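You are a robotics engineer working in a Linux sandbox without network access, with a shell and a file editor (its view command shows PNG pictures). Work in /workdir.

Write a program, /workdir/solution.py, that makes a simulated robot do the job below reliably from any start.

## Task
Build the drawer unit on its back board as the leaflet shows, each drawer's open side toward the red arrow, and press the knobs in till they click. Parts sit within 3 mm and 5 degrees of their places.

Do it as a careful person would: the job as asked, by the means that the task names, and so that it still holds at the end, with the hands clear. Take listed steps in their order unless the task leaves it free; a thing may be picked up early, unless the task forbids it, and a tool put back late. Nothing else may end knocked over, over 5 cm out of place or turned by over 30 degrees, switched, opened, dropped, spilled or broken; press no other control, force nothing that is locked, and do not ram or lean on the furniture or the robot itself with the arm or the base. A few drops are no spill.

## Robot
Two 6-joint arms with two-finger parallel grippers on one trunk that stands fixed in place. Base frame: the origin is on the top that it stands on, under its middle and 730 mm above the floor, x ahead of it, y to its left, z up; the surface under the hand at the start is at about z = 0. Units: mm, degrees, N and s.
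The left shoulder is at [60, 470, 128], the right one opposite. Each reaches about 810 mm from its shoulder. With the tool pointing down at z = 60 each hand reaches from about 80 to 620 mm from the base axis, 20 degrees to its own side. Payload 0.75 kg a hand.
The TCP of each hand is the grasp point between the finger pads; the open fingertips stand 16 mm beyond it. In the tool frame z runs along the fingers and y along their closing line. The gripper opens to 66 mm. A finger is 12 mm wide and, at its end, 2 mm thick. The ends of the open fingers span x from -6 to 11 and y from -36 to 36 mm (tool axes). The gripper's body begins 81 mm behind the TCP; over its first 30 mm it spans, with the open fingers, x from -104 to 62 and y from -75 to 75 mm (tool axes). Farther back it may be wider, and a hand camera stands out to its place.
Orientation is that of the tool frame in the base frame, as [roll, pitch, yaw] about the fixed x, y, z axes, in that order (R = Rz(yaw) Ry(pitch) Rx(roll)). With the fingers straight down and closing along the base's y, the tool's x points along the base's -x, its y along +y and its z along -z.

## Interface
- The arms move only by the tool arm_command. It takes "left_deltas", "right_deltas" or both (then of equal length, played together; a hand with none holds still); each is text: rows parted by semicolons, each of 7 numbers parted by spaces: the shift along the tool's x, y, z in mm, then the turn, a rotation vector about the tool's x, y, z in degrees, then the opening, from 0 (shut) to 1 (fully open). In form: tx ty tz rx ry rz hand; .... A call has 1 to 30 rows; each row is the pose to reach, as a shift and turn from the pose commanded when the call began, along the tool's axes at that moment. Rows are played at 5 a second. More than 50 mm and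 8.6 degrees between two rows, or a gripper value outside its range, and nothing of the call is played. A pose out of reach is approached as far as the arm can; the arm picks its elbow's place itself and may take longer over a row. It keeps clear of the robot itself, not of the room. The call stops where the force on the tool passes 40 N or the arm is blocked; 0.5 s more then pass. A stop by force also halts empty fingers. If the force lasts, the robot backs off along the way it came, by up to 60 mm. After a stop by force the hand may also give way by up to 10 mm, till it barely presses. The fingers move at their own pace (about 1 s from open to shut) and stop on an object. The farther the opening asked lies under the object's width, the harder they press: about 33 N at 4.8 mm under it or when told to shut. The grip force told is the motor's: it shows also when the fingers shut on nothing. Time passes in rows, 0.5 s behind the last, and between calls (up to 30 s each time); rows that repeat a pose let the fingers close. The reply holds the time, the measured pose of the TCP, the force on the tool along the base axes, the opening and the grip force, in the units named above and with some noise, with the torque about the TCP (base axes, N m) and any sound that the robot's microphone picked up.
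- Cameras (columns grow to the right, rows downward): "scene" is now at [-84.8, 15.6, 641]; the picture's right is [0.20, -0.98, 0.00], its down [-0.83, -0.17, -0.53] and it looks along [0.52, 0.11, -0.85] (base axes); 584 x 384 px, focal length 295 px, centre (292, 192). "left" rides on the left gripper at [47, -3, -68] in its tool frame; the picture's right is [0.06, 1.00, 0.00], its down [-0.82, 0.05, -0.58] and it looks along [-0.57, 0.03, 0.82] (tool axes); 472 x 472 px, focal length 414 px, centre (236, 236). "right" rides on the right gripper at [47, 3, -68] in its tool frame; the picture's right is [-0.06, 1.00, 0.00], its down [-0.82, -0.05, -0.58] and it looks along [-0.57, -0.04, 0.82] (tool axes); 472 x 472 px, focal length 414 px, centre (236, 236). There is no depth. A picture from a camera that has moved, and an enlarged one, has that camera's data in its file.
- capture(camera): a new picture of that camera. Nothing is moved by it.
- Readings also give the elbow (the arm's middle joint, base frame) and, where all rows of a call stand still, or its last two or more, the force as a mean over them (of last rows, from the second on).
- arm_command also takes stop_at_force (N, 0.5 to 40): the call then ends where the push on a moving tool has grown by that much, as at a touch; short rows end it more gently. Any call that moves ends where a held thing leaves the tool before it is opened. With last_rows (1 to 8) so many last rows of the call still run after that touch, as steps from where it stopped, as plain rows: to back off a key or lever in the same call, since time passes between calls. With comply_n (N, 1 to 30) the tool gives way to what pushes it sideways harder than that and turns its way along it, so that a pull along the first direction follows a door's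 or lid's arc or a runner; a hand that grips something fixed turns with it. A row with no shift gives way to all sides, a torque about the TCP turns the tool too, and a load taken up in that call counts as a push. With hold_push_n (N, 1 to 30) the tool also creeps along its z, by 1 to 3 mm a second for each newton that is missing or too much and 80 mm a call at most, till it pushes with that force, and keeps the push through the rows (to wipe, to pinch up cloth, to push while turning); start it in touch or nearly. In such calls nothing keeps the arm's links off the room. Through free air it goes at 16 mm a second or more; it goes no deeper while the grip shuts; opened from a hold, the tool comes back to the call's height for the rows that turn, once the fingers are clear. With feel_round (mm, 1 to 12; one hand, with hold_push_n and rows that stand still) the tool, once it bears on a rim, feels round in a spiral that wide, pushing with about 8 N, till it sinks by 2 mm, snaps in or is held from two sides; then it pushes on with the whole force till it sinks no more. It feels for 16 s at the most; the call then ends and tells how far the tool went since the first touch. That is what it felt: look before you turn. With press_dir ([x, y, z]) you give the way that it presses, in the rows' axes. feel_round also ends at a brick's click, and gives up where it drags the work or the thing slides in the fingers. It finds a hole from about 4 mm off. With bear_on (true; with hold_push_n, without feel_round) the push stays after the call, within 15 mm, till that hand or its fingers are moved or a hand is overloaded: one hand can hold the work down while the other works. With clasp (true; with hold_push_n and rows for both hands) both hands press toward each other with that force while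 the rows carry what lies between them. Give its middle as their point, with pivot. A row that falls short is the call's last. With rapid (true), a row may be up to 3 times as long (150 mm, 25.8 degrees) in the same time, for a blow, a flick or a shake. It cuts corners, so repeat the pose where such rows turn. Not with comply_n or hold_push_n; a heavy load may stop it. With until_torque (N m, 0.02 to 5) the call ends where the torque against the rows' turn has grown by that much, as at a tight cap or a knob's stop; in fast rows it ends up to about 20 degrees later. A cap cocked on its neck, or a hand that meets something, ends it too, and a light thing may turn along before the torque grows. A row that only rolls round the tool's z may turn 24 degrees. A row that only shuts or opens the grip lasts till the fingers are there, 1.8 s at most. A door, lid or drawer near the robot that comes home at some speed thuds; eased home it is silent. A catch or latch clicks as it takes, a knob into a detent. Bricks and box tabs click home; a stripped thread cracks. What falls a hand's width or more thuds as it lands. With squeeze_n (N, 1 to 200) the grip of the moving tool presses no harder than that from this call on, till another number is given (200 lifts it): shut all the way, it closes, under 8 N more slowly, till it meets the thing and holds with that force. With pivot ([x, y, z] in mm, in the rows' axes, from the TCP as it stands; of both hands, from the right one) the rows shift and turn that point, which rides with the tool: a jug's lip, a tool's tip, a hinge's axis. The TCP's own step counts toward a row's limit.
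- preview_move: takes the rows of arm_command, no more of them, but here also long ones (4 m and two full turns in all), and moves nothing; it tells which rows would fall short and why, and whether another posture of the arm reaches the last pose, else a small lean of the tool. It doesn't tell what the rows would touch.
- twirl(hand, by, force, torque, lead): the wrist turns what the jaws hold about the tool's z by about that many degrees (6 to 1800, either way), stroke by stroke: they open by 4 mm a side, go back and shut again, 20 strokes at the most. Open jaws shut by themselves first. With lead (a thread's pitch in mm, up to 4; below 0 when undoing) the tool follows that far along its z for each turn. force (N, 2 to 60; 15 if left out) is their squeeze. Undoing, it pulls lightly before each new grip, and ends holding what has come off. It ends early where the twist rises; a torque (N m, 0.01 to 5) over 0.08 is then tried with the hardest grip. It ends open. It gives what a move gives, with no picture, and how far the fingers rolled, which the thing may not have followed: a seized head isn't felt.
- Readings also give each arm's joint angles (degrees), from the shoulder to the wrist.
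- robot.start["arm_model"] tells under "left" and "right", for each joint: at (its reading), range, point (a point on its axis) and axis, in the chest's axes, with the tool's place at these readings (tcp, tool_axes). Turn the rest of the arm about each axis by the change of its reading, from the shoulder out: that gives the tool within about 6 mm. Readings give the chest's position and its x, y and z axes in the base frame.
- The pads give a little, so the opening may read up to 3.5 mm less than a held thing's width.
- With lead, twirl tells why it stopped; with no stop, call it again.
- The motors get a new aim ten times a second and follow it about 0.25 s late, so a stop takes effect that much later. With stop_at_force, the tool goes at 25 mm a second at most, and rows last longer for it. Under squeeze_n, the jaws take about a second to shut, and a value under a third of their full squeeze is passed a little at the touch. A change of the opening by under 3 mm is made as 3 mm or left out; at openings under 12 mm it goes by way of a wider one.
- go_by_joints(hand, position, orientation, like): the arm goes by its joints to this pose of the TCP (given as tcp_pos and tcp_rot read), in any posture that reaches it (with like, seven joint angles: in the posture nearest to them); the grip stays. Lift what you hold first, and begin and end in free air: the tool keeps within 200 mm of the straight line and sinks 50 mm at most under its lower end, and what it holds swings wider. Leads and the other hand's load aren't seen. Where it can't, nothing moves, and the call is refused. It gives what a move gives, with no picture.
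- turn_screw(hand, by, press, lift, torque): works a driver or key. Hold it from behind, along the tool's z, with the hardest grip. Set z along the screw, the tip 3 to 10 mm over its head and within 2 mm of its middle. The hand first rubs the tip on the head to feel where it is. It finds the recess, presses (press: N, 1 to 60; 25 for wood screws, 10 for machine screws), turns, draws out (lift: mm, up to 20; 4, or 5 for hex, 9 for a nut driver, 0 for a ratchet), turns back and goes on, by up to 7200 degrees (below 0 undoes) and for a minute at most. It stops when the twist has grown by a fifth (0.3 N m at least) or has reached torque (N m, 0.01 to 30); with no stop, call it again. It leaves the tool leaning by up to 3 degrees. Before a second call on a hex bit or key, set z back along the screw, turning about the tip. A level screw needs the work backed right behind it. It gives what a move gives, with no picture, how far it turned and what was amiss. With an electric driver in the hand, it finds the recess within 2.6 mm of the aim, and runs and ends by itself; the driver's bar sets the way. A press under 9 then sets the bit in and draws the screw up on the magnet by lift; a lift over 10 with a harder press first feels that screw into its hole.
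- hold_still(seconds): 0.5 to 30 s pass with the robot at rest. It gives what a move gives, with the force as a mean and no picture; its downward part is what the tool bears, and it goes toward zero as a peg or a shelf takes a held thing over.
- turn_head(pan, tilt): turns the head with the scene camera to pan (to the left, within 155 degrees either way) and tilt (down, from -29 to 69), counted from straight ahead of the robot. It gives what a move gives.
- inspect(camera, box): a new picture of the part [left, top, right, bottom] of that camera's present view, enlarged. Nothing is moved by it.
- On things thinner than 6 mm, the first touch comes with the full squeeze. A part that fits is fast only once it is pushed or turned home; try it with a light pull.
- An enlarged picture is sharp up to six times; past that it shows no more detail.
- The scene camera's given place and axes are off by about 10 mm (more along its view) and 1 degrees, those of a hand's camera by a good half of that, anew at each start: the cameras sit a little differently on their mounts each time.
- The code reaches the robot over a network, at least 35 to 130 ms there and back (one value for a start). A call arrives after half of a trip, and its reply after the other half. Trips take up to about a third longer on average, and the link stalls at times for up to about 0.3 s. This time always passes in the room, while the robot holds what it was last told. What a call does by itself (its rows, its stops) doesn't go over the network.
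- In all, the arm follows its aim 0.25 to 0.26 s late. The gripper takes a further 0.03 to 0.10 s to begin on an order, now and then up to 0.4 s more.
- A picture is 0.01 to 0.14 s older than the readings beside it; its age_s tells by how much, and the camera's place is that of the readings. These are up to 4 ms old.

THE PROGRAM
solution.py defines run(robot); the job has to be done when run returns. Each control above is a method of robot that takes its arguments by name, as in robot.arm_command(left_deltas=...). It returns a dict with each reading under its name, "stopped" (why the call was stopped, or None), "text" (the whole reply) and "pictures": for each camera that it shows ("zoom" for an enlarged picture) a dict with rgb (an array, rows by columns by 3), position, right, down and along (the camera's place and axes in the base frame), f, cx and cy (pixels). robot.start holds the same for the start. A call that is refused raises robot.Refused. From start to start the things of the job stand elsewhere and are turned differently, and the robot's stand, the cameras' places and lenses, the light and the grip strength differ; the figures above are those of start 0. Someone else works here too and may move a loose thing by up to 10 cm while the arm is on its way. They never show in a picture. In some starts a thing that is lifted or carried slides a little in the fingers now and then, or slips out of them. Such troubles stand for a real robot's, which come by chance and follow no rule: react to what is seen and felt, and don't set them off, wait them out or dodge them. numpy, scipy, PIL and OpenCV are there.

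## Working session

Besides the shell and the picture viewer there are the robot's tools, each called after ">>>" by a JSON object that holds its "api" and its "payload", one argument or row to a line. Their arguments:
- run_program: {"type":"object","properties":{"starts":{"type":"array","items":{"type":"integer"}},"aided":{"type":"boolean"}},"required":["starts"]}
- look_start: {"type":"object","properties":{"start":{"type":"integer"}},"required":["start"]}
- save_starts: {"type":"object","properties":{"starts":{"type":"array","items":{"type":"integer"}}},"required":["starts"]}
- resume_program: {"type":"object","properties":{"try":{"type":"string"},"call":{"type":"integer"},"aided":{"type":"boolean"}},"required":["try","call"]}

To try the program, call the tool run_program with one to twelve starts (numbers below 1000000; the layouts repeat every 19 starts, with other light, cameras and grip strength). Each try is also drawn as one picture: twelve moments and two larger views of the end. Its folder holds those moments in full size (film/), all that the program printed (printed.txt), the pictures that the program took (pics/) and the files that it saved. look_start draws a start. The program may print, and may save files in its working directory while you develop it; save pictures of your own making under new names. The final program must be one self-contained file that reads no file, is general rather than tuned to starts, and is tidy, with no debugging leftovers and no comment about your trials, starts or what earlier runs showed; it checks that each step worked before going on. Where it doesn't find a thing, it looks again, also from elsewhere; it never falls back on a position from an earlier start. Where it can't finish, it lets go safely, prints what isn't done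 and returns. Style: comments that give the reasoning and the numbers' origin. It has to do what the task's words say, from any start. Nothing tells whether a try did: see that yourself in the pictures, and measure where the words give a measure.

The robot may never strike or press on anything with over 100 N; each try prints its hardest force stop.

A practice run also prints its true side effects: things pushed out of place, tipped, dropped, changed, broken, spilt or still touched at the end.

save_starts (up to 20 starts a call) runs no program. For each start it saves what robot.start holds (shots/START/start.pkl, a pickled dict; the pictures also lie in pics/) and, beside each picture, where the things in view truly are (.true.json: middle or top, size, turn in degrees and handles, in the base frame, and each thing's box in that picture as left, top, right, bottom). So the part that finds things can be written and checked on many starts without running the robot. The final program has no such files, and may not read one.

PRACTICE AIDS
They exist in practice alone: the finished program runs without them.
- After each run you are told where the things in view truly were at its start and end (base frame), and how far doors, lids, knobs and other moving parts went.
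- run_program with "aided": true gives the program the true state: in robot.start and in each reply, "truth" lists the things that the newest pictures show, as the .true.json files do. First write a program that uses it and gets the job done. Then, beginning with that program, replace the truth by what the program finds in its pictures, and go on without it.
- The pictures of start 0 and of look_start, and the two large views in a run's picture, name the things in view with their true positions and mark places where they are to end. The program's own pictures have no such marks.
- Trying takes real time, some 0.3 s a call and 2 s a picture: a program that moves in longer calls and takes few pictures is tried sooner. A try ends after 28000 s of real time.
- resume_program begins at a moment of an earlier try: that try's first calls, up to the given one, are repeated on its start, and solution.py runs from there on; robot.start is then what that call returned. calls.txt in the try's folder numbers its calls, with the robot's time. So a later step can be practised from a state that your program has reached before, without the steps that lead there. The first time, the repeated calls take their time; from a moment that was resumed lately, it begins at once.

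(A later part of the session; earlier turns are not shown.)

View /workdir/runs/034_start118/film.png

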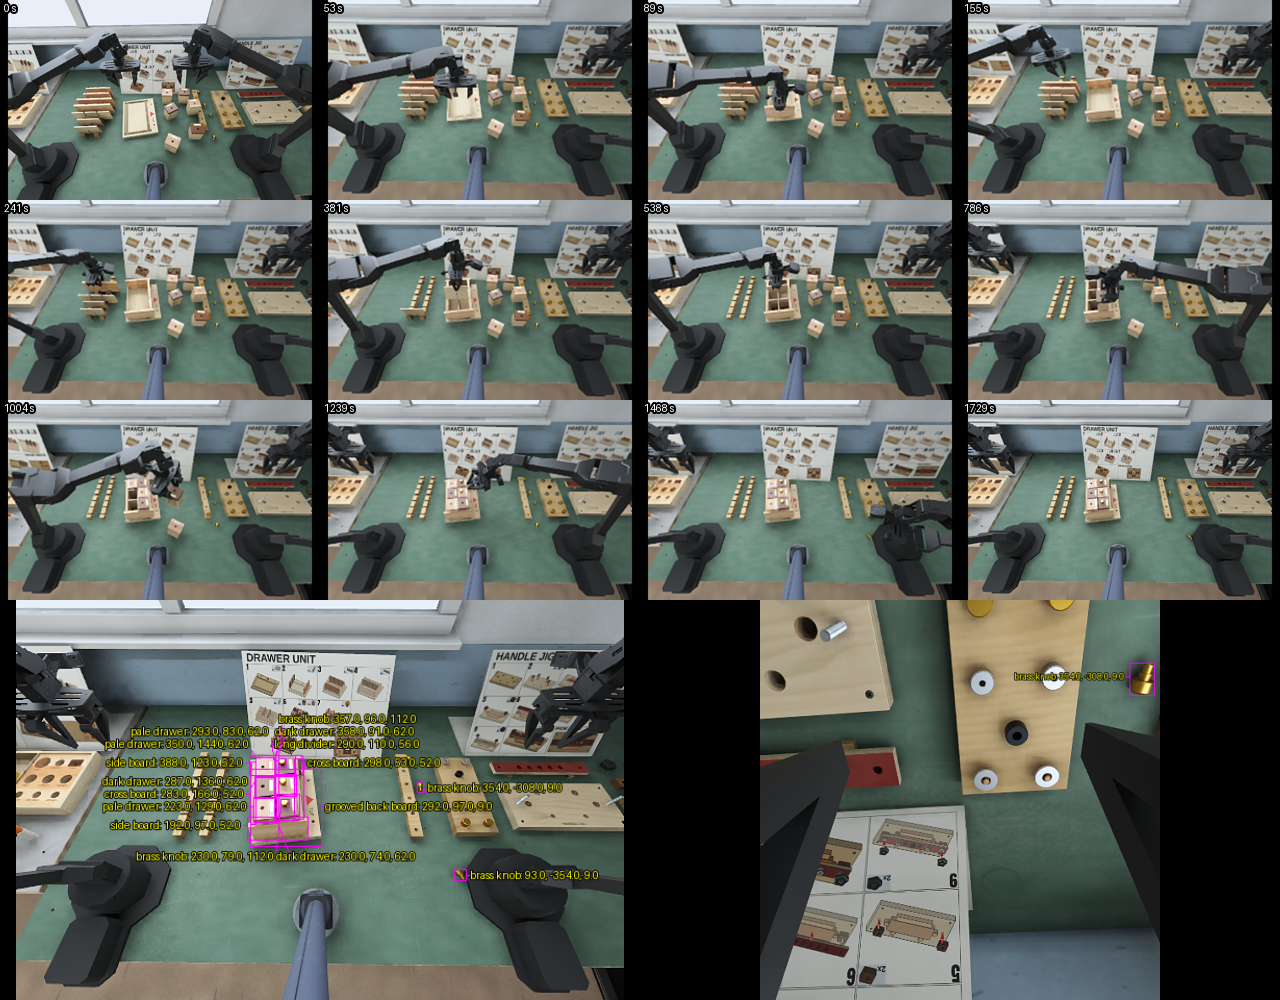

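View /workdir/runs/034_start131/film.png

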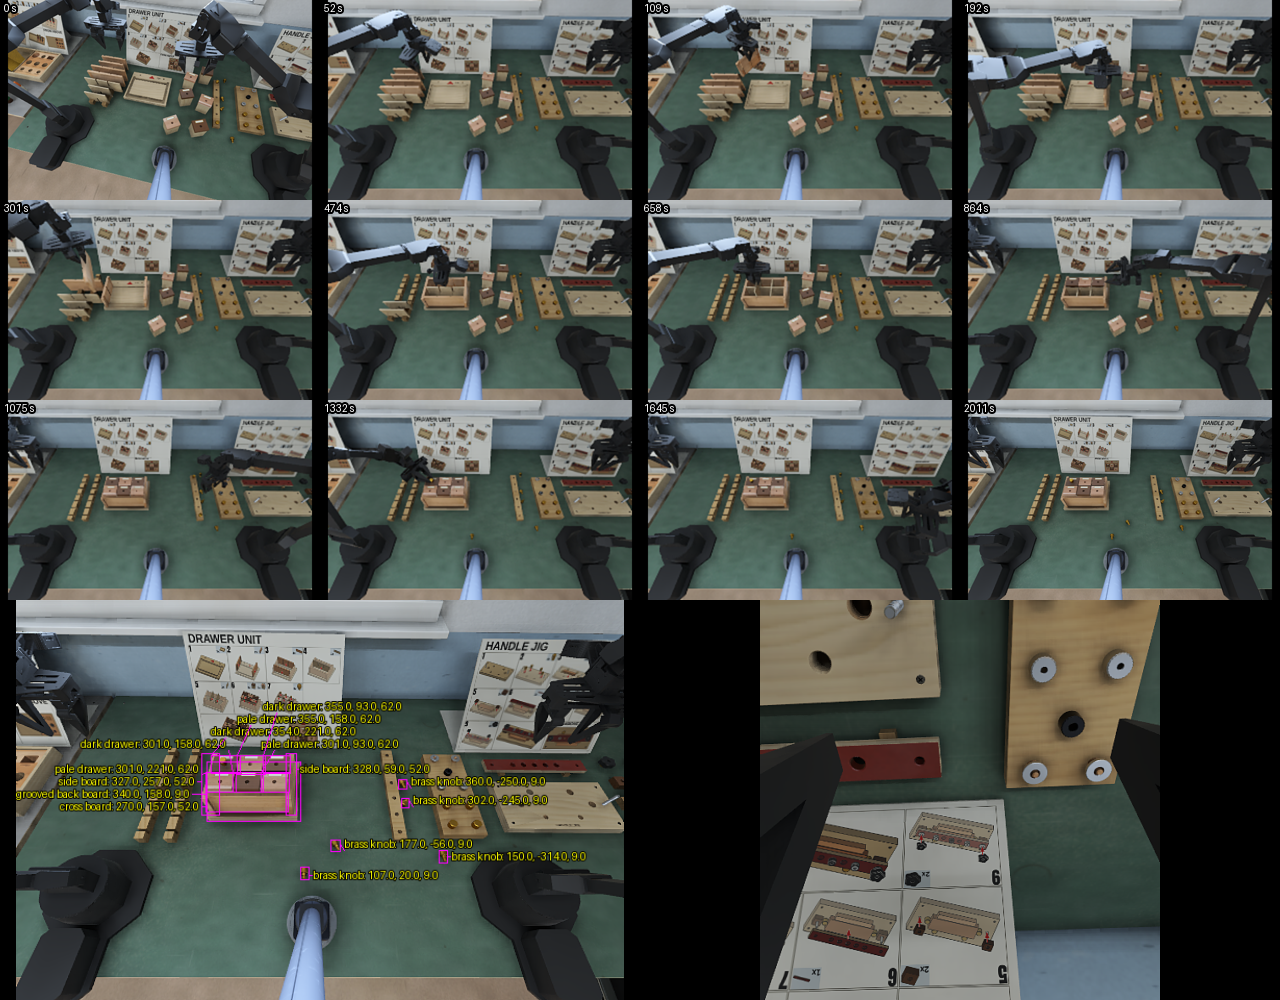

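```bash
cd /workdir && cat src/d_arm.py src/e_rig.py
```

```text
# ---------------------------------------------------------------- one arm
JOINTS = [0, 1, 3, 4, 5, 6]         # of the seven readings, the third never moves
# The joints' servo, measured by comparing commands with readings: degrees of give for each N m, degrees of sag for
# each N m of the arm's own weight, and the degrees by which friction holds a joint back. The shoulder's friction
# grows with its load, and is greater on the way up.
GIVE = np.array([0.3, 0.46, 0.28, 1.1, 0.7, 4.0])
SAG = np.array([0.0, -0.175, -0.105, -0.7, -0.3, 0.0])
FRICTION = np.array([0.16, 0.51, 0.44, 0.15, 0.23, 0.22])
LOADED_FRICTION = np.array([0.0, 0.08, 0.0, 0.0, 0.0, 0.0])
SKEW = np.array([0.0, -0.2, 0.0, 0.0, 0.0, 0.0])
FULL_OPENING = 66.0
TIP = 16.0                          # the fingertips beyond the TCP
PAD = np.array([4.5, 0.0, TIP])     # the middle of their ends
FRONT_TIP = np.array([9.0, 0.0, TIP])     # their corner on the camera's side
WRIST = (0.0, 0.0, -199.7)          # where the wrist's axes meet, by the arm's model
WAIST_LIMIT = 77.0                  # turned farther inward, preview_move says that an arm would meet the robot's body
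FULL_STRETCH = 597.0                # shoulder to wrist: the links' 306 and 300 mm with the elbow still bent by 20 degrees


def finger_shape(opening):
    """The fingers' outlines as the hand's camera sees them, in the tool's frame (triangulated in its pictures)."""
    shape, to_camera = Shape(), unit([1, 0, -1])
    for s in (1, -1):
        def at(x, y, z):
            return [x, s * (y + opening / 2), z]
        shape.edge(at(10, 0, TIP), at(-1.1, -0.1, 15.8), to_camera, to_camera, spacing=0.5)
        shape.edge(at(-1.1, -0.1, 15.8), at(-17.45, 4.5, -30), to_camera, to_camera, spacing=1)
        shape.edge(at(8.9, 1.44, TIP), at(15.76, 18.03, -20), to_camera, to_camera, spacing=0.6)
    return shape


@lru_cache(maxsize=None)
def hand_shape(opening, camera=False):
    """Boxes round the fingers, which widen toward their roots, and round the gripper's body."""
    shape = Shape()
    for s in (1, -1):
        for z in np.arange(TIP, -60, -6.0):
            back = TIP - z + 6
            shape.box([-1.5 - 0.36 * back, s * (opening / 2 + 0.09 * (back - 6)), z],
                      [10 + 0.2 * back, s * (opening / 2 + min(2 + 0.46 * back, 23)), z - 6])
    if camera:
        shape.box([25, -26, -56], [68, 26, -115])
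    return shape.box([-25, -78, -62], [25, 78, -112]).box([-104, -35, -81], [25, 35, -190])


LINK = Shape().box([-34, -34, 0], [34, 34, 300])        # the upper arm and the forearm, with their motors


class Arm:
    """Knows where a hand truly is, and what to command to bring it somewhere."""

    def __init__(self, side, start):
        model, chest = start["arm_model"][side], np.array(start["chest position"])
        self.side = side
        self.zero, self.limits = np.array(model["at"])[JOINTS], np.array(model["range"])[JOINTS]
        self.limits = self.limits + [4.0, -4.0]
        self.limits[0, 1] = WAIST_LIMIT - 0.8       # commands run ahead of the joint by up to that much
        self.points, self.axes = np.array(model["point"])[JOINTS] + chest, unit(np.array(model["axis"])[JOINTS])
        self.home = pose(model["tcp"] + chest, Rotation.from_matrix(np.array(model["tool_axes"]).T).as_matrix())
        self.offsets = np.zeros(6)          # true joint angles less their readings
        self.base = np.eye(4)               # the robot in the frame of the things, which is the scene camera's reckoning
        self.trim = np.eye(4)               # the same, as the last picture showed it for the place where it was taken
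        self.aim, self.command = None, None     # the last command, as joint angles and as the pose that the robot keeps
        self.aim_opening, self.held, self.span = FULL_OPENING, None, 0.0        # span: the held thing's width at the pads
        self.sightings, self.finger_fits, self.looked = [], [], False
        self.read(start, lost=True)
        self.given_mount = inv(self.reading) @ View(start["pictures"][side]).given
        self.mount = self.given_mount       # the camera in the tool's frame

    def chain(self, q):
        """The tool's pose, and a point and the axis of each joint."""
        R, p, points, axes = np.eye(3), np.zeros(3), [], []
        turns = Rotation.from_rotvec(self.axes * np.radians(q - self.zero)[:, None]).as_matrix()
        for point, axis, turned in zip(self.points, self.axes, turns):
            points.append(R @ point + p)
            axes.append(R @ axis)
            R = R @ turned
            p = points[-1] - R @ point
        return pose(p, R) @ self.home, np.array(points), np.array(axes)

    def toward(self, q, goal):
        """How the tool moves with the joints (base axes), and how far it is from a goal."""
        T, points, axes = self.chain(q)
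        twist = np.degrees(cv2.Rodrigues(goal[:3, :3] @ T[:3, :3].T)[0].ravel())
        return np.r_[np.radians(np.cross(axes, T[:3, 3] - points)).T, axes.T], np.r_[goal[:3, 3] - T[:3, 3], twist]

    def solve(self, goal, q, margin=0.0):
        """The joint readings near q at which the tool is truly at the goal, or None."""
        q, goal = q + self.offsets, inv(self.trim) @ goal
        for _ in range(25):
            slopes, miss = self.toward(q, goal)
            if abs(miss).max() < 0.003:
                q = q - self.offsets
                inside = (q > self.limits[:, 0] + margin).all() and (q < self.limits[:, 1] - margin).all()
                return q if inside else None
            step = np.linalg.solve(slopes.T @ slopes + 1e-5 * np.eye(6), slopes.T @ miss)
            q = q + step * min(1.0, 25 / abs(step).max())
        return None

    def stretch(self, goal):
        return np.linalg.norm(apply(goal, WRIST) - self.shoulder)

    def waist(self, goal):
        x, y, _ = apply(inv(self.base) @ goal, WRIST) - self.points[1]
        return self.axes[0, 2] * np.degrees(np.arctan2(y, x)) - self.offsets[0]

    def in_range(self, goal):
        """Whether the wrist can be where a tool pose needs it, with a little to spare for corrections."""
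        return self.stretch(goal) < FULL_STRETCH - 4 and self.waist(goal) < WAIST_LIMIT - 1.8

    def awkwardness(self, q, goal):
        """0 for an easy posture; it rises toward each limit, so that a hold that is a little off still leaves a way."""
        # The waist turned in, the wrist's roll and bend at their ends, its axes in line, the hand folded onto the shoulder.
        spare = min((WAIST_LIMIT - 1.8 - q[0]) / 4, (168 - abs(q[5])) / 24, (self.limits[4, 1] - 2 - q[4]) / 8,
                    (abs(q[4]) - 12) / 14, (150 - q[2]) / 12)
        return np.inf if spare < 0 else 14 * max(0, 1 - spare) + 0.4 * max(0, self.stretch(goal) - 540)

    def reach(self, goal):
        """Joint readings for a tool pose, with the elbow up and the wrist bent down; None if out of reach."""
        if self.stretch(goal) > FULL_STRETCH:
            return None
        q = np.array([self.waist(goal), 10, 80, 0, 90, 0])
        q[5] = np.sign(self.axes[5] @ self.home[:3, 2]) * heading(inv(self.chain(q)[0]) @ goal)
        q = self.solve(goal, q, margin=-180)
        return None if q is None else self.solve(goal, np.r_[q[:5], wrap(q[5])])

    def moments(self, q):
        """The N m on each joint from the arm's own weight, and from a newton that hangs in the fingers."""
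        T, p, axes = self.chain(q)
        middles = [p[1] + 0.7 * (p[2] - p[1]), (p[2] + p[3]) / 2, (p[3] + p[4]) / 2, p[4],
                   apply(T, [-10, 0, -115]), apply(T, [0, 0, 30])]
        levers = np.triu((np.cross(UP, np.array(middles) - p[:, None]) * axes[:, None]).sum(2), -1) / 1000
        return levers[:, :5] @ [7.7, 3.1, 4.0, 1.1, 5.9], levers[:, 5]      # N, as usual for an arm of this size

    def aim_for(self, q, lead=0.0):
        """The command that brings the joints to q. lead: 1 or -1 for a joint on its way up or down, 0 for one at rest."""
        own, hanging = self.moments(q)
        weight = WEIGHTS[self.held.name] if self.held else 0.0
        return q + SAG * own - GIVE * hanging * weight + SKEW + (FRICTION + LOADED_FRICTION * abs(own)) * lead

    def read(self, reply, lost=False):
        """Takes in a reply. After a stop the robot's own commanded pose is lost and has to be reckoned anew."""
        key = self.side + "_"
        self.reading = pose(reply[key + "tcp_pos"], Rotation.from_euler("xyz", reply[key + "tcp_rot"], True).as_matrix())
        self.force, self.opening = np.array(reply[key + "contact_force"]), reply[key + "grip_width"]
        # The joints are told to 0.1 degrees only; the tool's position, told to 0.1 mm, refines them.
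        q = np.array(reply[key + "joint angles"])[JOINTS]
        slopes, miss = self.toward(q, self.reading)
        self.q = q + np.linalg.solve(slopes.T @ slopes + np.eye(6), slopes.T @ miss)
        # The force told is what the motors strain against, so it shows how far the command lies ahead.
        _, points, axes = self.chain(self.q)
        strain = (axes * (np.cross(points[4] - points, self.force) / 1000 + reply[key + "torque"])).sum(1)
        aim = self.q + SAG * self.moments(self.q)[0] - GIVE * strain
        self.aim, guess = aim if lost else self.aim, self.chain(aim)[0]
        self.guesses = 1 if lost else min(self.guesses + 1, 25)         # a running mean evens out their noise
        self.command = guess if lost else self.command @ from_step(to_step(inv(self.command) @ guess) / self.guesses)

    def tool_at(self, q):
        return self.trim @ self.chain(q + self.offsets)[0]

    @property
    def tool(self):
        return self.tool_at(self.q)

    @property
    def shoulder(self):
        return apply(self.base, self.points[1])

    def body(self, q, opening, camera=True):
        """The hand, the forearm and the upper arm at some joint readings."""
        T, points, axes = self.chain(q + self.offsets)
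        parts = [Thing("hand", hand_shape(round(opening), camera), self.trim @ T)]
        for start, end in ((points[4], points[2]), (points[2], points[1])):
            along = unit(end - start)
            parts.append(Thing("link", LINK, self.trim @ pose(start, np.c_[np.cross(axes[2], along), axes[2], along])))
        return parts

    @property
    def blinds(self):
        """What of the arm may be in a camera's way."""
        return self.body(self.q, self.opening, camera=False)

    @property
    def load(self):
        """The held thing where it is now."""
        return Thing(self.held.name, self.held.shape, self.tool @ self.held.T, self.held.colour)

    def path(self, goals, q=None, pace=1.0, rows=1):
        """Joint readings, a row apart, along straight lines through the goals; None if out of reach."""
        q = self.q if q is None else q
        here, path = self.tool_at(q), []
        for goal in goals:
            shifting = goal[:3, 3] - here[:3, 3]
            turning = to_step(inv(here) @ goal)[3:]
            # Well inside the 50 mm and 8.6 degrees that a row may take, to leave room for easing in and out.
            count = max(rows, int(np.ceil(max(np.linalg.norm(shifting) / 36, np.linalg.norm(turning) / 6.2) / pace)))
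            for k in range(1, count + 1):
                part = k / count - 0.2 * np.sin(2 * np.pi * k / count) / (2 * np.pi)
                last, q = q, self.solve(shift(*(part * shifting)) @ here @ turn(*(part * turning)), q)
                if q is None or abs(q - last).max() > 20:
                    return None
                path.append(q)
            here = goal
        return path

    def swing(self, goal, hump):
        """A path by the joints to the readings `goal`; it begins and ends with the shoulder's lift by `hump` degrees."""
        def along(count):
            parts = np.arange(1, count + 1) / count
            ways, lifts = (parts - ease * np.sin(2 * np.pi * parts) / (2 * np.pi) for ease in (0.7 if hump else 0.3, 0.3))
            return [self.q + way * (goal - self.q) + hump * np.sin(np.pi * lift) * np.array([0, -1, 0, 0, 1, 0])
                    for way, lift in zip(ways, lifts)]
        trial = along(12)
        return along(max(2, int(np.ceil(13 * max(self.row_share(a, b) for a, b in zip([self.q] + trial, trial))))))

    def row_share(self, a, b):
        """The step between two joint readings, in rows of the largest size allowed."""
        step = to_step(inv(self.chain(a)[0]) @ self.chain(b)[0])
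        return max(np.linalg.norm(step[:3]) / 47, np.linalg.norm(step[3:]) / 8.2)

    def pressing_path(self, steps):
        """A path through (tool pose, force, its point, rows): the soft joints are sent as far ahead as gives that force."""
        q, ahead, path = self.q, np.zeros(6), []
        for goal, force, point, rows in steps:
            part = self.path([goal], q, rows=rows)
            if part is None:
                return None
            q = part[-1]
            _, points, axes = self.chain(q + self.offsets)
            before, ahead = ahead, GIVE * (axes * np.cross(apply(inv(self.base), point) - points, force)).sum(1) / 1000
            path += [each + before + (ahead - before) * (k + 1) / len(part) for k, each in enumerate(part)]
        return path

    def aims(self, path, settle=True):
        """Joint commands for a path: each joint is led by its friction, then left without strain so as not to creep."""
        aims, lead = [], np.zeros(6)
        for before, q in zip([self.q] + path, path):
            lead = np.clip(lead + (q - before) / 0.06, -1, 1)
            aims.append(self.aim_for(q, lead))
        return aims + [aims[-1]] * 3 + [self.aim_for(path[-1])] if settle else aims

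    def spaced(self, aims):
        """The same commands, with more between those that lie too far apart for one row."""
        spaced = []
        for last, aim in zip([self.aim] + aims, aims):
            spaced += list(np.linspace(last, aim, 2 + int(self.row_share(last, aim) + (0 if spaced else 0.3)))[1:])
        return spaced

    def rows(self, aims):
        """The text of rows for joint commands; the last of them becomes the commanded pose."""
        poses = [self.chain(aim)[0] for aim in aims]
        steps = [to_step(inv(self.command) @ T) for T in poses]
        self.aim, self.command = aims[-1], poses[-1]
        return ";".join(" ".join("%.3f" % v for v in [*step, self.aim_opening / FULL_OPENING]) for step in steps)


# ---------------------------------------------------------------- the robot as a whole
class Trouble(Exception):
    """A step did not work."""


def clearance(points, things, enough=30.0):
    """The least distance from the points to the things' boxes; below 0 where they are inside."""
    points = np.ascontiguousarray(points.T)
    for thing in things:
        middles, halves = thing.shape.extents()
        local = thing.T[:3, :3].T @ (points - thing.T[:3, 3:])
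        local = local[:, (abs(local - middles[0]) < halves[0] + enough).all(0)]
        if local.size:
            outside = abs(local - middles[1:]) - halves[1:]
< truncated lines 273-317 >
...and listens for a knob's click meanwhile."""
        aims = arm.spaced(aims)
        for part in np.array_split(aims, (len(aims) + 29) // 30):
            try:
                reply = self.robot.arm_command(**{arm.side + "_deltas": arm.rows(part)}, **options)
            except self.robot.Refused as refusal:
                reply = dict(self.robot.hold_still(seconds=0.5), stopped=str(refusal))
            cut = reply["stopped"] or ("out of reach" in reply["text"] and "a row was out of reach")
            for each in self.arms:
                each.read(reply, lost=each is arm and bool(cut))
            self.clicked |= any(word in str(reply.get("heard")) for word in ("click", "snap"))
            if cut:
                raise Trouble("the %s arm stopped: %s" % (arm.side, cut))

    def move(self, arm, *goals, pace=1.0, settle=True):
        """Moves the tool along straight lines."""
        path = arm.path(goals, pace=pace)
        if path is None:
            raise Trouble("the %s hand can't reach a pose" % arm.side)
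        self.send(arm, arm.aims(path, settle))

    def press(self, arm, steps):
        path = arm.pressing_path(steps)
        if path is None:
            raise Trouble("the %s hand can't reach a pose" % arm.side)
        self.send(arm, arm.aims(path, settle=False))

    def room(self, arm, q, opening, held=None, more=()):
        """How far the arm at some readings, with what it holds, stays from the table and the things."""
        hand, forearm, _ = arm.body(q, opening)
        points = [apply(hand.T, hand.shape.cloud()), apply(forearm.T, LINK.cloud(18))]
        if held:
            points.append(apply(hand.T @ held.T, held.shape.cloud()))
        points = np.concatenate(points)
        return min(clearance(points, [*self.things, *more]), points[:, 2].min() + 5)        # touching the mat does no harm

    def travel(self, arm, goal, settle=True):
        """Swings the arm to a pose in free air, as high over the things between as it has to."""
        def room(q):
            return self.room(arm, q, max(arm.opening, arm.aim_opening * (not arm.held)), arm.held, other_hand)

        arm.trim, other_hand = arm.base, self.other(arm).blinds[:1]
        q = arm.reach(goal)
        if q is not None:
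            ends = room(arm.q) - 2, room(q) - 2
            for margin, hump in ((m, h) for m in (25, 10) for h in (0, 3, 6, 10, 15, 22, 30)):
                path = arm.swing(q, hump)
                path = [arm.q] + [each for a, b in zip([arm.q] + path, path) for each in ((a + b) / 2, b)]
                # The margin asked for grows by 3 mm a half row from what there is at either end.
                if all(room(each) > min(margin, ends[0] + 3 * k - 6, ends[1] + 3 * (len(path) - k) - 9)
                       for k, each in enumerate(path)):
                    self.send(arm, arm.aims(path[2::2], settle))
                    return
        raise Trouble("the %s arm has no free way" % arm.side)

    def park(self, arm):
        """Takes the arm out of the other's way and out of the scene camera's sight of the work."""
        spot = shift(*arm.shoulder + [240, 0, 132])
        if np.linalg.norm(arm.tool[:3, 3] - spot[:3, 3]) > 50:
            self.travel(arm, spot @ DOWN)

    def grip(self, arm, opening, rows=6, **options):
        arm.aim_opening = opening
        self.send(arm, [arm.aim_for(arm.q)] * rows, **options)

    # ---- looking
    def hand_view(self, arm):
        view = View(self.robot.capture(camera=arm.side)["pictures"][arm.side])
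        if not arm.looked:          # robot.start's pictures are taken while the arm still moves
            arm.mount = arm.given_mount = inv(arm.reading) @ view.given
            arm.looked = True
        # The picture tells the camera's pose by the readings at that moment, more finely than a move's reply.
        slopes, miss = arm.toward(arm.q, view.given @ inv(arm.given_mount))
        arm.q = arm.q + np.linalg.solve(slopes.T @ slopes + 1e-4 * np.eye(6), slopes.T @ miss)
        view.T = arm.tool @ arm.mount
        return view

    def scene_view(self, points, margin=3):
        """An enlarged scene picture that holds the points."""
        pixels = self.scene.project(points)
        low = np.clip(pixels.min(0) - margin, 0, self.scene.size - 20)
        high = np.clip(pixels.max(0) + margin, low + 20, self.scene.size)
        reply = self.robot.inspect(camera="scene", box=[int(v) for v in (*low, *high)])
        # Enlarged more than to about 0.6 mm a pixel, faint edges are too soft to be found.
        return View(shrunk(reply["pictures"]["zoom"], 1100), self.scene.T)

    def measure(self, arm, loose=(), scene=True, trials=(), pressed=False):
        """Fits things near the hand, the held thing and the hand's own error to fresh pictures; gives if all were found.

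        loose: pairs of a thing and how far it may be off, as a step in its frame; the others stand on the first.
        trials: other poses to try for the last of them. A held thing is tried as if it had slid between the pads.
        pressed: the held thing has just been pushed down, so it won't have sunk between them.
        """
        views, things, trim = [self.hand_view(arm)], [thing for thing, _ in loose], arm.trim
        if arm.held:
            arm.held.T = squared(arm.held.T, self.taken.grip)
        if scene:
            views.append(self.scene_view(np.concatenate([t.corners for t in things + ([arm.load] if arm.held else [])]),
                                         margin=8))
        others = [t for t in self.besides(*things) if t.name != "leaflet"
                  and np.linalg.norm(t.T[:2, 3] - (things or [arm.load])[0].T[:2, 3]) < 250]
        blinds = others + arm.blinds + ([arm.load] if arm.held else [])
        for wall in (t for t in things if t.name == "wall" and pressed):
            wall.lean = find_lean(views[1], wall, blinds + [t for t in things if t is not wall])
        first = best = self.explain(arm, views, loose, others, trials, pressed)
        # Far from where it was calibrated, the hand may be off by more than a fit bridges.
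        for offset in likeliest_shifts(views[0], things, blinds) if first.near < (0.6 if scene else 0.7) else ():
            arm.trim = shift(*offset) @ trim
            views[0].T = arm.tool @ arm.mount
            result = self.explain(arm, views, loose, others, trials, pressed)
            result = result._replace(merit=result.merit - 3 * np.log1p(offset @ offset / 9))
            note('  shifted', offset, float(first.near), round(first.merit), float(result.near), round(result.merit))
            if result.merit > best.merit and result.near > first.near + 0.1:
                best = result
        arm.trim = trim
        if not best.found:
            return False
        camera, _, *poses = best.poses
        arm.trim = camera @ inv(arm.tool @ arm.mount) @ trim
        for thing, T in zip(things, poses):
            thing.T = T
        if arm.held:        # a knob's spin about its own axis doesn't show
            spin = heading(inv(arm.load.T) @ poses[-1]) * (arm.held.shape is KNOB)
            arm.held.T = inv(arm.tool) @ poses[-1] @ turn(z=-spin)
            note('  held', to_step(arm.held.T @ self.taken.grip.T))
        return True

    @staticmethod
    def explain(arm, views, loose, others, trials, pressed):
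        """The best fit for `measure`, from where the hand is thought to be."""
        things, slacks = [thing for thing, _ in loose], [slack for _, slack in loose]
        pad, blinds = arm.tool @ shift(*PAD - [0, 0, 6]), others + arm.blinds
        if arm.held:
            size = np.ptp(arm.held.shape.corners(), axis=0).max()
            things.append(arm.load)
            slacks.append((2, 0.5, 2, 0.7, max(1.5, 130 / size), 0.7))      # between the pads a thing slides and swivels
            trials = pad @ slides(min(2.5, size / 26)) @ inv(pad) @ arm.load.T
        # The calibration leaves 1 to 2 mm and a quarter degree.
        spread = np.r_[1.2, 1.2, 1.5, 0.5, 0.5, 0.5, np.ravel(slacks)]

        def attempt(last, reaches):
            starts = [Thing(t.name, t.shape, T) for t, T in zip(things, [t.T for t in things[:-1]] + [last])]

            @lru_cache(maxsize=1)
            def poses(*x):
                steps = np.zeros(len(spread))
                steps[spread > 0] = x
                error, *steps = [from_step(step) for step in steps.reshape(-1, 6)]
                found = [t.T @ step for t, step in zip(starts, steps)]
                found[1:len(loose)] = [found[0] @ inv(starts[0].T) @ T for T in found[1:len(loose)]]
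                if arm.held:
                    found[-1] = pad @ error @ steps[-1] @ inv(pad) @ last
                return [pad @ error @ inv(pad) @ views[0].T, views[-1].T] + found

            fit = Fit([(view, t.shape, lambda x, i=i, k=k: (poses(*x)[i], poses(*x)[2 + k]),
                        blinds + [o for o in starts if o is not t])
                       for k, t in enumerate(starts) for i, view in enumerate(views)], spread[spread > 0], reaches)
            hits, expected = (counts.reshape(len(things), -1) for counts in (fit.hits, fit.expected))
            shares = hits.sum(1) / np.maximum(expected.sum(1), 20)
            near = hits[0, 0] / expected[0, 0] if loose and expected[0, 0] > 60 else 1.0
            # A fit that is far from what was expected has to be clearly better.
            moved = np.linalg.norm(apply(last, things[-1].shape.corners()) - things[-1].corners, axis=1).mean()
            surprise = ((fit.x / fit.spread) ** 2).sum() + (moved / 1.5) ** 2
            sunk = things[-1].corners[:, 2].mean() - apply(poses(*fit.x)[-1], things[-1].shape.corners())[:, 2].mean()
            merit = fit.merit - 3 * np.log1p(surprise / 4) - 3 * pressed * max(0.0, sunk - 1.5)
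            note('  measure', [t.name for t in things], fit.hits, fit.expected, fit.x, round(merit))
            found = all(share > 0.55 or thing.name == "wall" for thing, share in zip(things, shares))
            return Explanation(merit, found, near, shares[-1], poses(*fit.x))

        results = [attempt(things[-1].T, reaches) for reaches in ((5, 4, 2.5, 1.5), (14, 11, 8, 6, 4, 2.5, 1.5))]
        if len(trials) and (not loose or max(result.last for result in results) < 0.85):
            results += [attempt(T, (8, 6, 4, 2.5, 1.5)) for T in likeliest(views, things[-1], trials, blinds + things[:-1])]
        return max(results, key=lambda result: result.merit)

    # ---- calibrating
    def looking_at(self, arm, point, turned, height):
        """The upright tool pose at a height from which the hand's camera sees a point just above the fingers."""
        x, y, _ = point - arm.shoulder
        tool = turn(z=np.degrees(np.arctan2(y, x)) + turned) @ DOWN
        camera = tool @ arm.given_mount
        sight = camera[:3, :3] @ unit([0, -0.12, 1])
        return shift(*(point + sight * (height + camera[2, 3] - point[2]) / sight[2] - camera[:3, 3])) @ tool

    def fit_fingers(self, arm, view):
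        """Where the camera sits on the hand, from the fingers in its picture."""
        fingers = finger_shape(arm.opening)
        points, along = visible_edges(view, arm.given_mount, fingers, np.eye(4))
        trials = np.array([shift(x, y) for x in range(-18, 19) for y in range(-18, 19)])
        found = []
        for ahead in range(-30, 31, 2):
            relatives = shift(z=ahead) @ trials @ inv(arm.given_mount)
            scores = edge_scores(view, relatives, points[::3], along[::3], 2.0)
            found.append((scores.max(), inv(relatives[scores.argmax()])))
        fits = [(Fit([(view, fingers, lambda x: (mount @ from_step(x), np.eye(4)), ())], [5, 5, 5, 0.8, 0.8, 0.8]), mount)
                for _, mount in sorted(found, key=lambda f: -f[0])[:5]]
        fit, mount = max(fits, key=lambda f: f[0].share)
        note('  fingers', fit.share, to_step(inv(arm.given_mount) @ mount @ from_step(fit.x)))
        if fit.share > 0.8:
            arm.finger_fits.append((mount @ from_step(fit.x), fit.covariance))

    def sight(self, arm):
        """Takes a hand picture of the things and calibrates with it; gives whether they were found."""
        view = self.hand_view(arm)
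        if len(arm.finger_fits) < 2:
            self.fit_fingers(arm, view)
            self.calibrate()
            view.T = arm.tool @ arm.mount
        things = [t for t in self.things if t.name not in ("pole", "leaflet", "rack", "next door")
                  and view.shows(view.project(apply(t.T, t.shape.samples[::9, :3]))).mean() > 0.1]
        # Uncalibrated, the camera may point 6 degrees off and stand 30 mm off, which makes 130 pixels.
        for start in aim_view(view, things, arm.blinds, 130 if len(arm.sightings) < 2 else 60) if things else ():
            camera = lru_cache(maxsize=1)(lambda *x: start @ from_step(x))
            links = [(view, t.shape, lambda x, t=t: (camera(*x), t.T), [o for o in things if o is not t] + arm.blinds)
                     for t in things]
            fit = Fit(links, [15, 15, 15, 4, 4, 4], (20, 16, 13, 10, 7, 4, 2.5, 1.5))
            note('  sight', arm.side, fit.share, fit.hits.sum(), to_step(inv(camera(*fit.x)) @ view.T))
            if fit.share > 0.65 and fit.hits.sum() > 200:
                arm.sightings.append((arm.q, camera(*fit.x), fit.covariance))
                self.calibrate()
                return True
        return False

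    def calibrate(self):
        """The robot's place, the joints' offsets and the cameras' mounts that explain all sightings best."""
        slack = np.diag([0.5, 0.5, 0.5, 0.1, 0.1, 0.1]) ** 2        # what play in the joints leaves unexplained
        # By the interface: 10 mm and a degree for the scene camera, 2 to 6 degrees at a hand, half the first for a mount.
        spread = np.r_[12, 12, 1, [2, 0.8, 1, 2, 1.5, 3, 6, 6, 10, 0.6, 0.6, 0.6] * 2]

        def whitened(seen, reckoned, covariance):
            return np.linalg.solve(np.linalg.cholesky(covariance), to_step(inv(seen) @ reckoned))

        def misses(x):
            self.calibration, parts = x, [x / spread]
            for arm, own in zip(self.arms, x[3:].reshape(2, 12)):
                arm.base = arm.trim = flat(*x[:3])
                arm.offsets, arm.mount = own[:6], arm.given_mount @ from_step(own[6:])
                parts += [whitened(mount, arm.mount, covariance + slack / 9) for mount, covariance in arm.finger_fits]
                parts += [whitened(camera, arm.tool_at(q) @ arm.mount, covariance + slack)
                          for q, camera, covariance in arm.sightings]
            return np.concatenate(parts)

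        x = least_squares(misses, self.calibration, max_nfev=6).x
        misses(least_squares(misses, x, loss="cauchy", f_scale=3, max_nfev=8).x)
        note('  calibration', self.calibration[:3], self.left.offsets, self.right.offsets, abs(misses(self.calibration)[27:]).max(initial=0))
        self.things[0].T = self.left.base
```

```bash
cd /workdir && nproc && head -c 600 runs/034_start118/calls.txt; echo; tail -75 runs/034_start118/calls.txt | cut -c1-230 | head -48
```

```text
2
1 3.6 s arm_command
2 7.4 s arm_command
3 8.5 s turn_head
4 8.6 s capture
5 9.6 s inspect
6 10.5 s inspect
7 11.2 s inspect
8 11.5 s inspect
9 11.6 s inspect
10 13.3 s inspect
11 13.6 s inspect
12 13.9 s inspect
13 14.2 s inspect
14 14.4 s inspect
15 14.7 s inspect
16 18.1 s arm_command
17 18.2 s capture
18 23.1 s arm_command
19 23.2 s capture
20 30.2 s arm_command
21 30.3 s capture
22 33.8 s arm_command
23 33.9 s capture
24 38.7 s arm_command
25 38.8 s capture
26 44.5 s arm_command
27 48.1 s arm_command
28 48.2 s capture
29 53.2 s arm_command
30 53.2 s capture
31 60.5 s arm_command
32 60.6 s 
732 1522.2 s capture
733 1526.8 s arm_command
734 1526.8 s capture
735 1532.7 s arm_command
736 1538.7 s arm_command
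737 1538.7 s capture
738 1549.8 s arm_command
739 1552.8 s arm_command
740 1554.2 s arm_command
741 1556.4 s arm_command
742 1560.2 s arm_command
743 1560.2 s inspect
744 1560.9 s inspect
745 1561.2 s inspect
746 1561.3 s inspect
747 1565.1 s arm_command
748 1565.2 s capture
749 1569.3 s arm_command
750 1569.3 s capture
751 1575.0 s arm_command
752 1581.0 s arm_command
753 1581.1 s capture
754 1590.8 s arm_command
755 1593.8 s arm_command
756 1595.2 s arm_command
757 1597.4 s arm_command
758 1601.2 s arm_command
759 1601.2 s inspect
760 1602.0 s inspect
761 1602.0 s inspect
762 1605.8 s arm_command
763 1605.9 s capture
764 1610.2 s arm_command
765 1610.3 s capture
766 1616.0 s arm_command
767 1621.9 s arm_command
768 1622.0 s capture
769 1631.8 s arm_command
770 1635.0 s arm_command
771 1636.4 s arm_command
772 1638.5 s arm_command
773 1642.4 s arm_command
774 1642.5 s inspect
775 1643.2 s inspect
776 1643.5 s inspect
777 1643.6 s inspect
778 1647.4 s arm_command
779 1647.5 s capture
```

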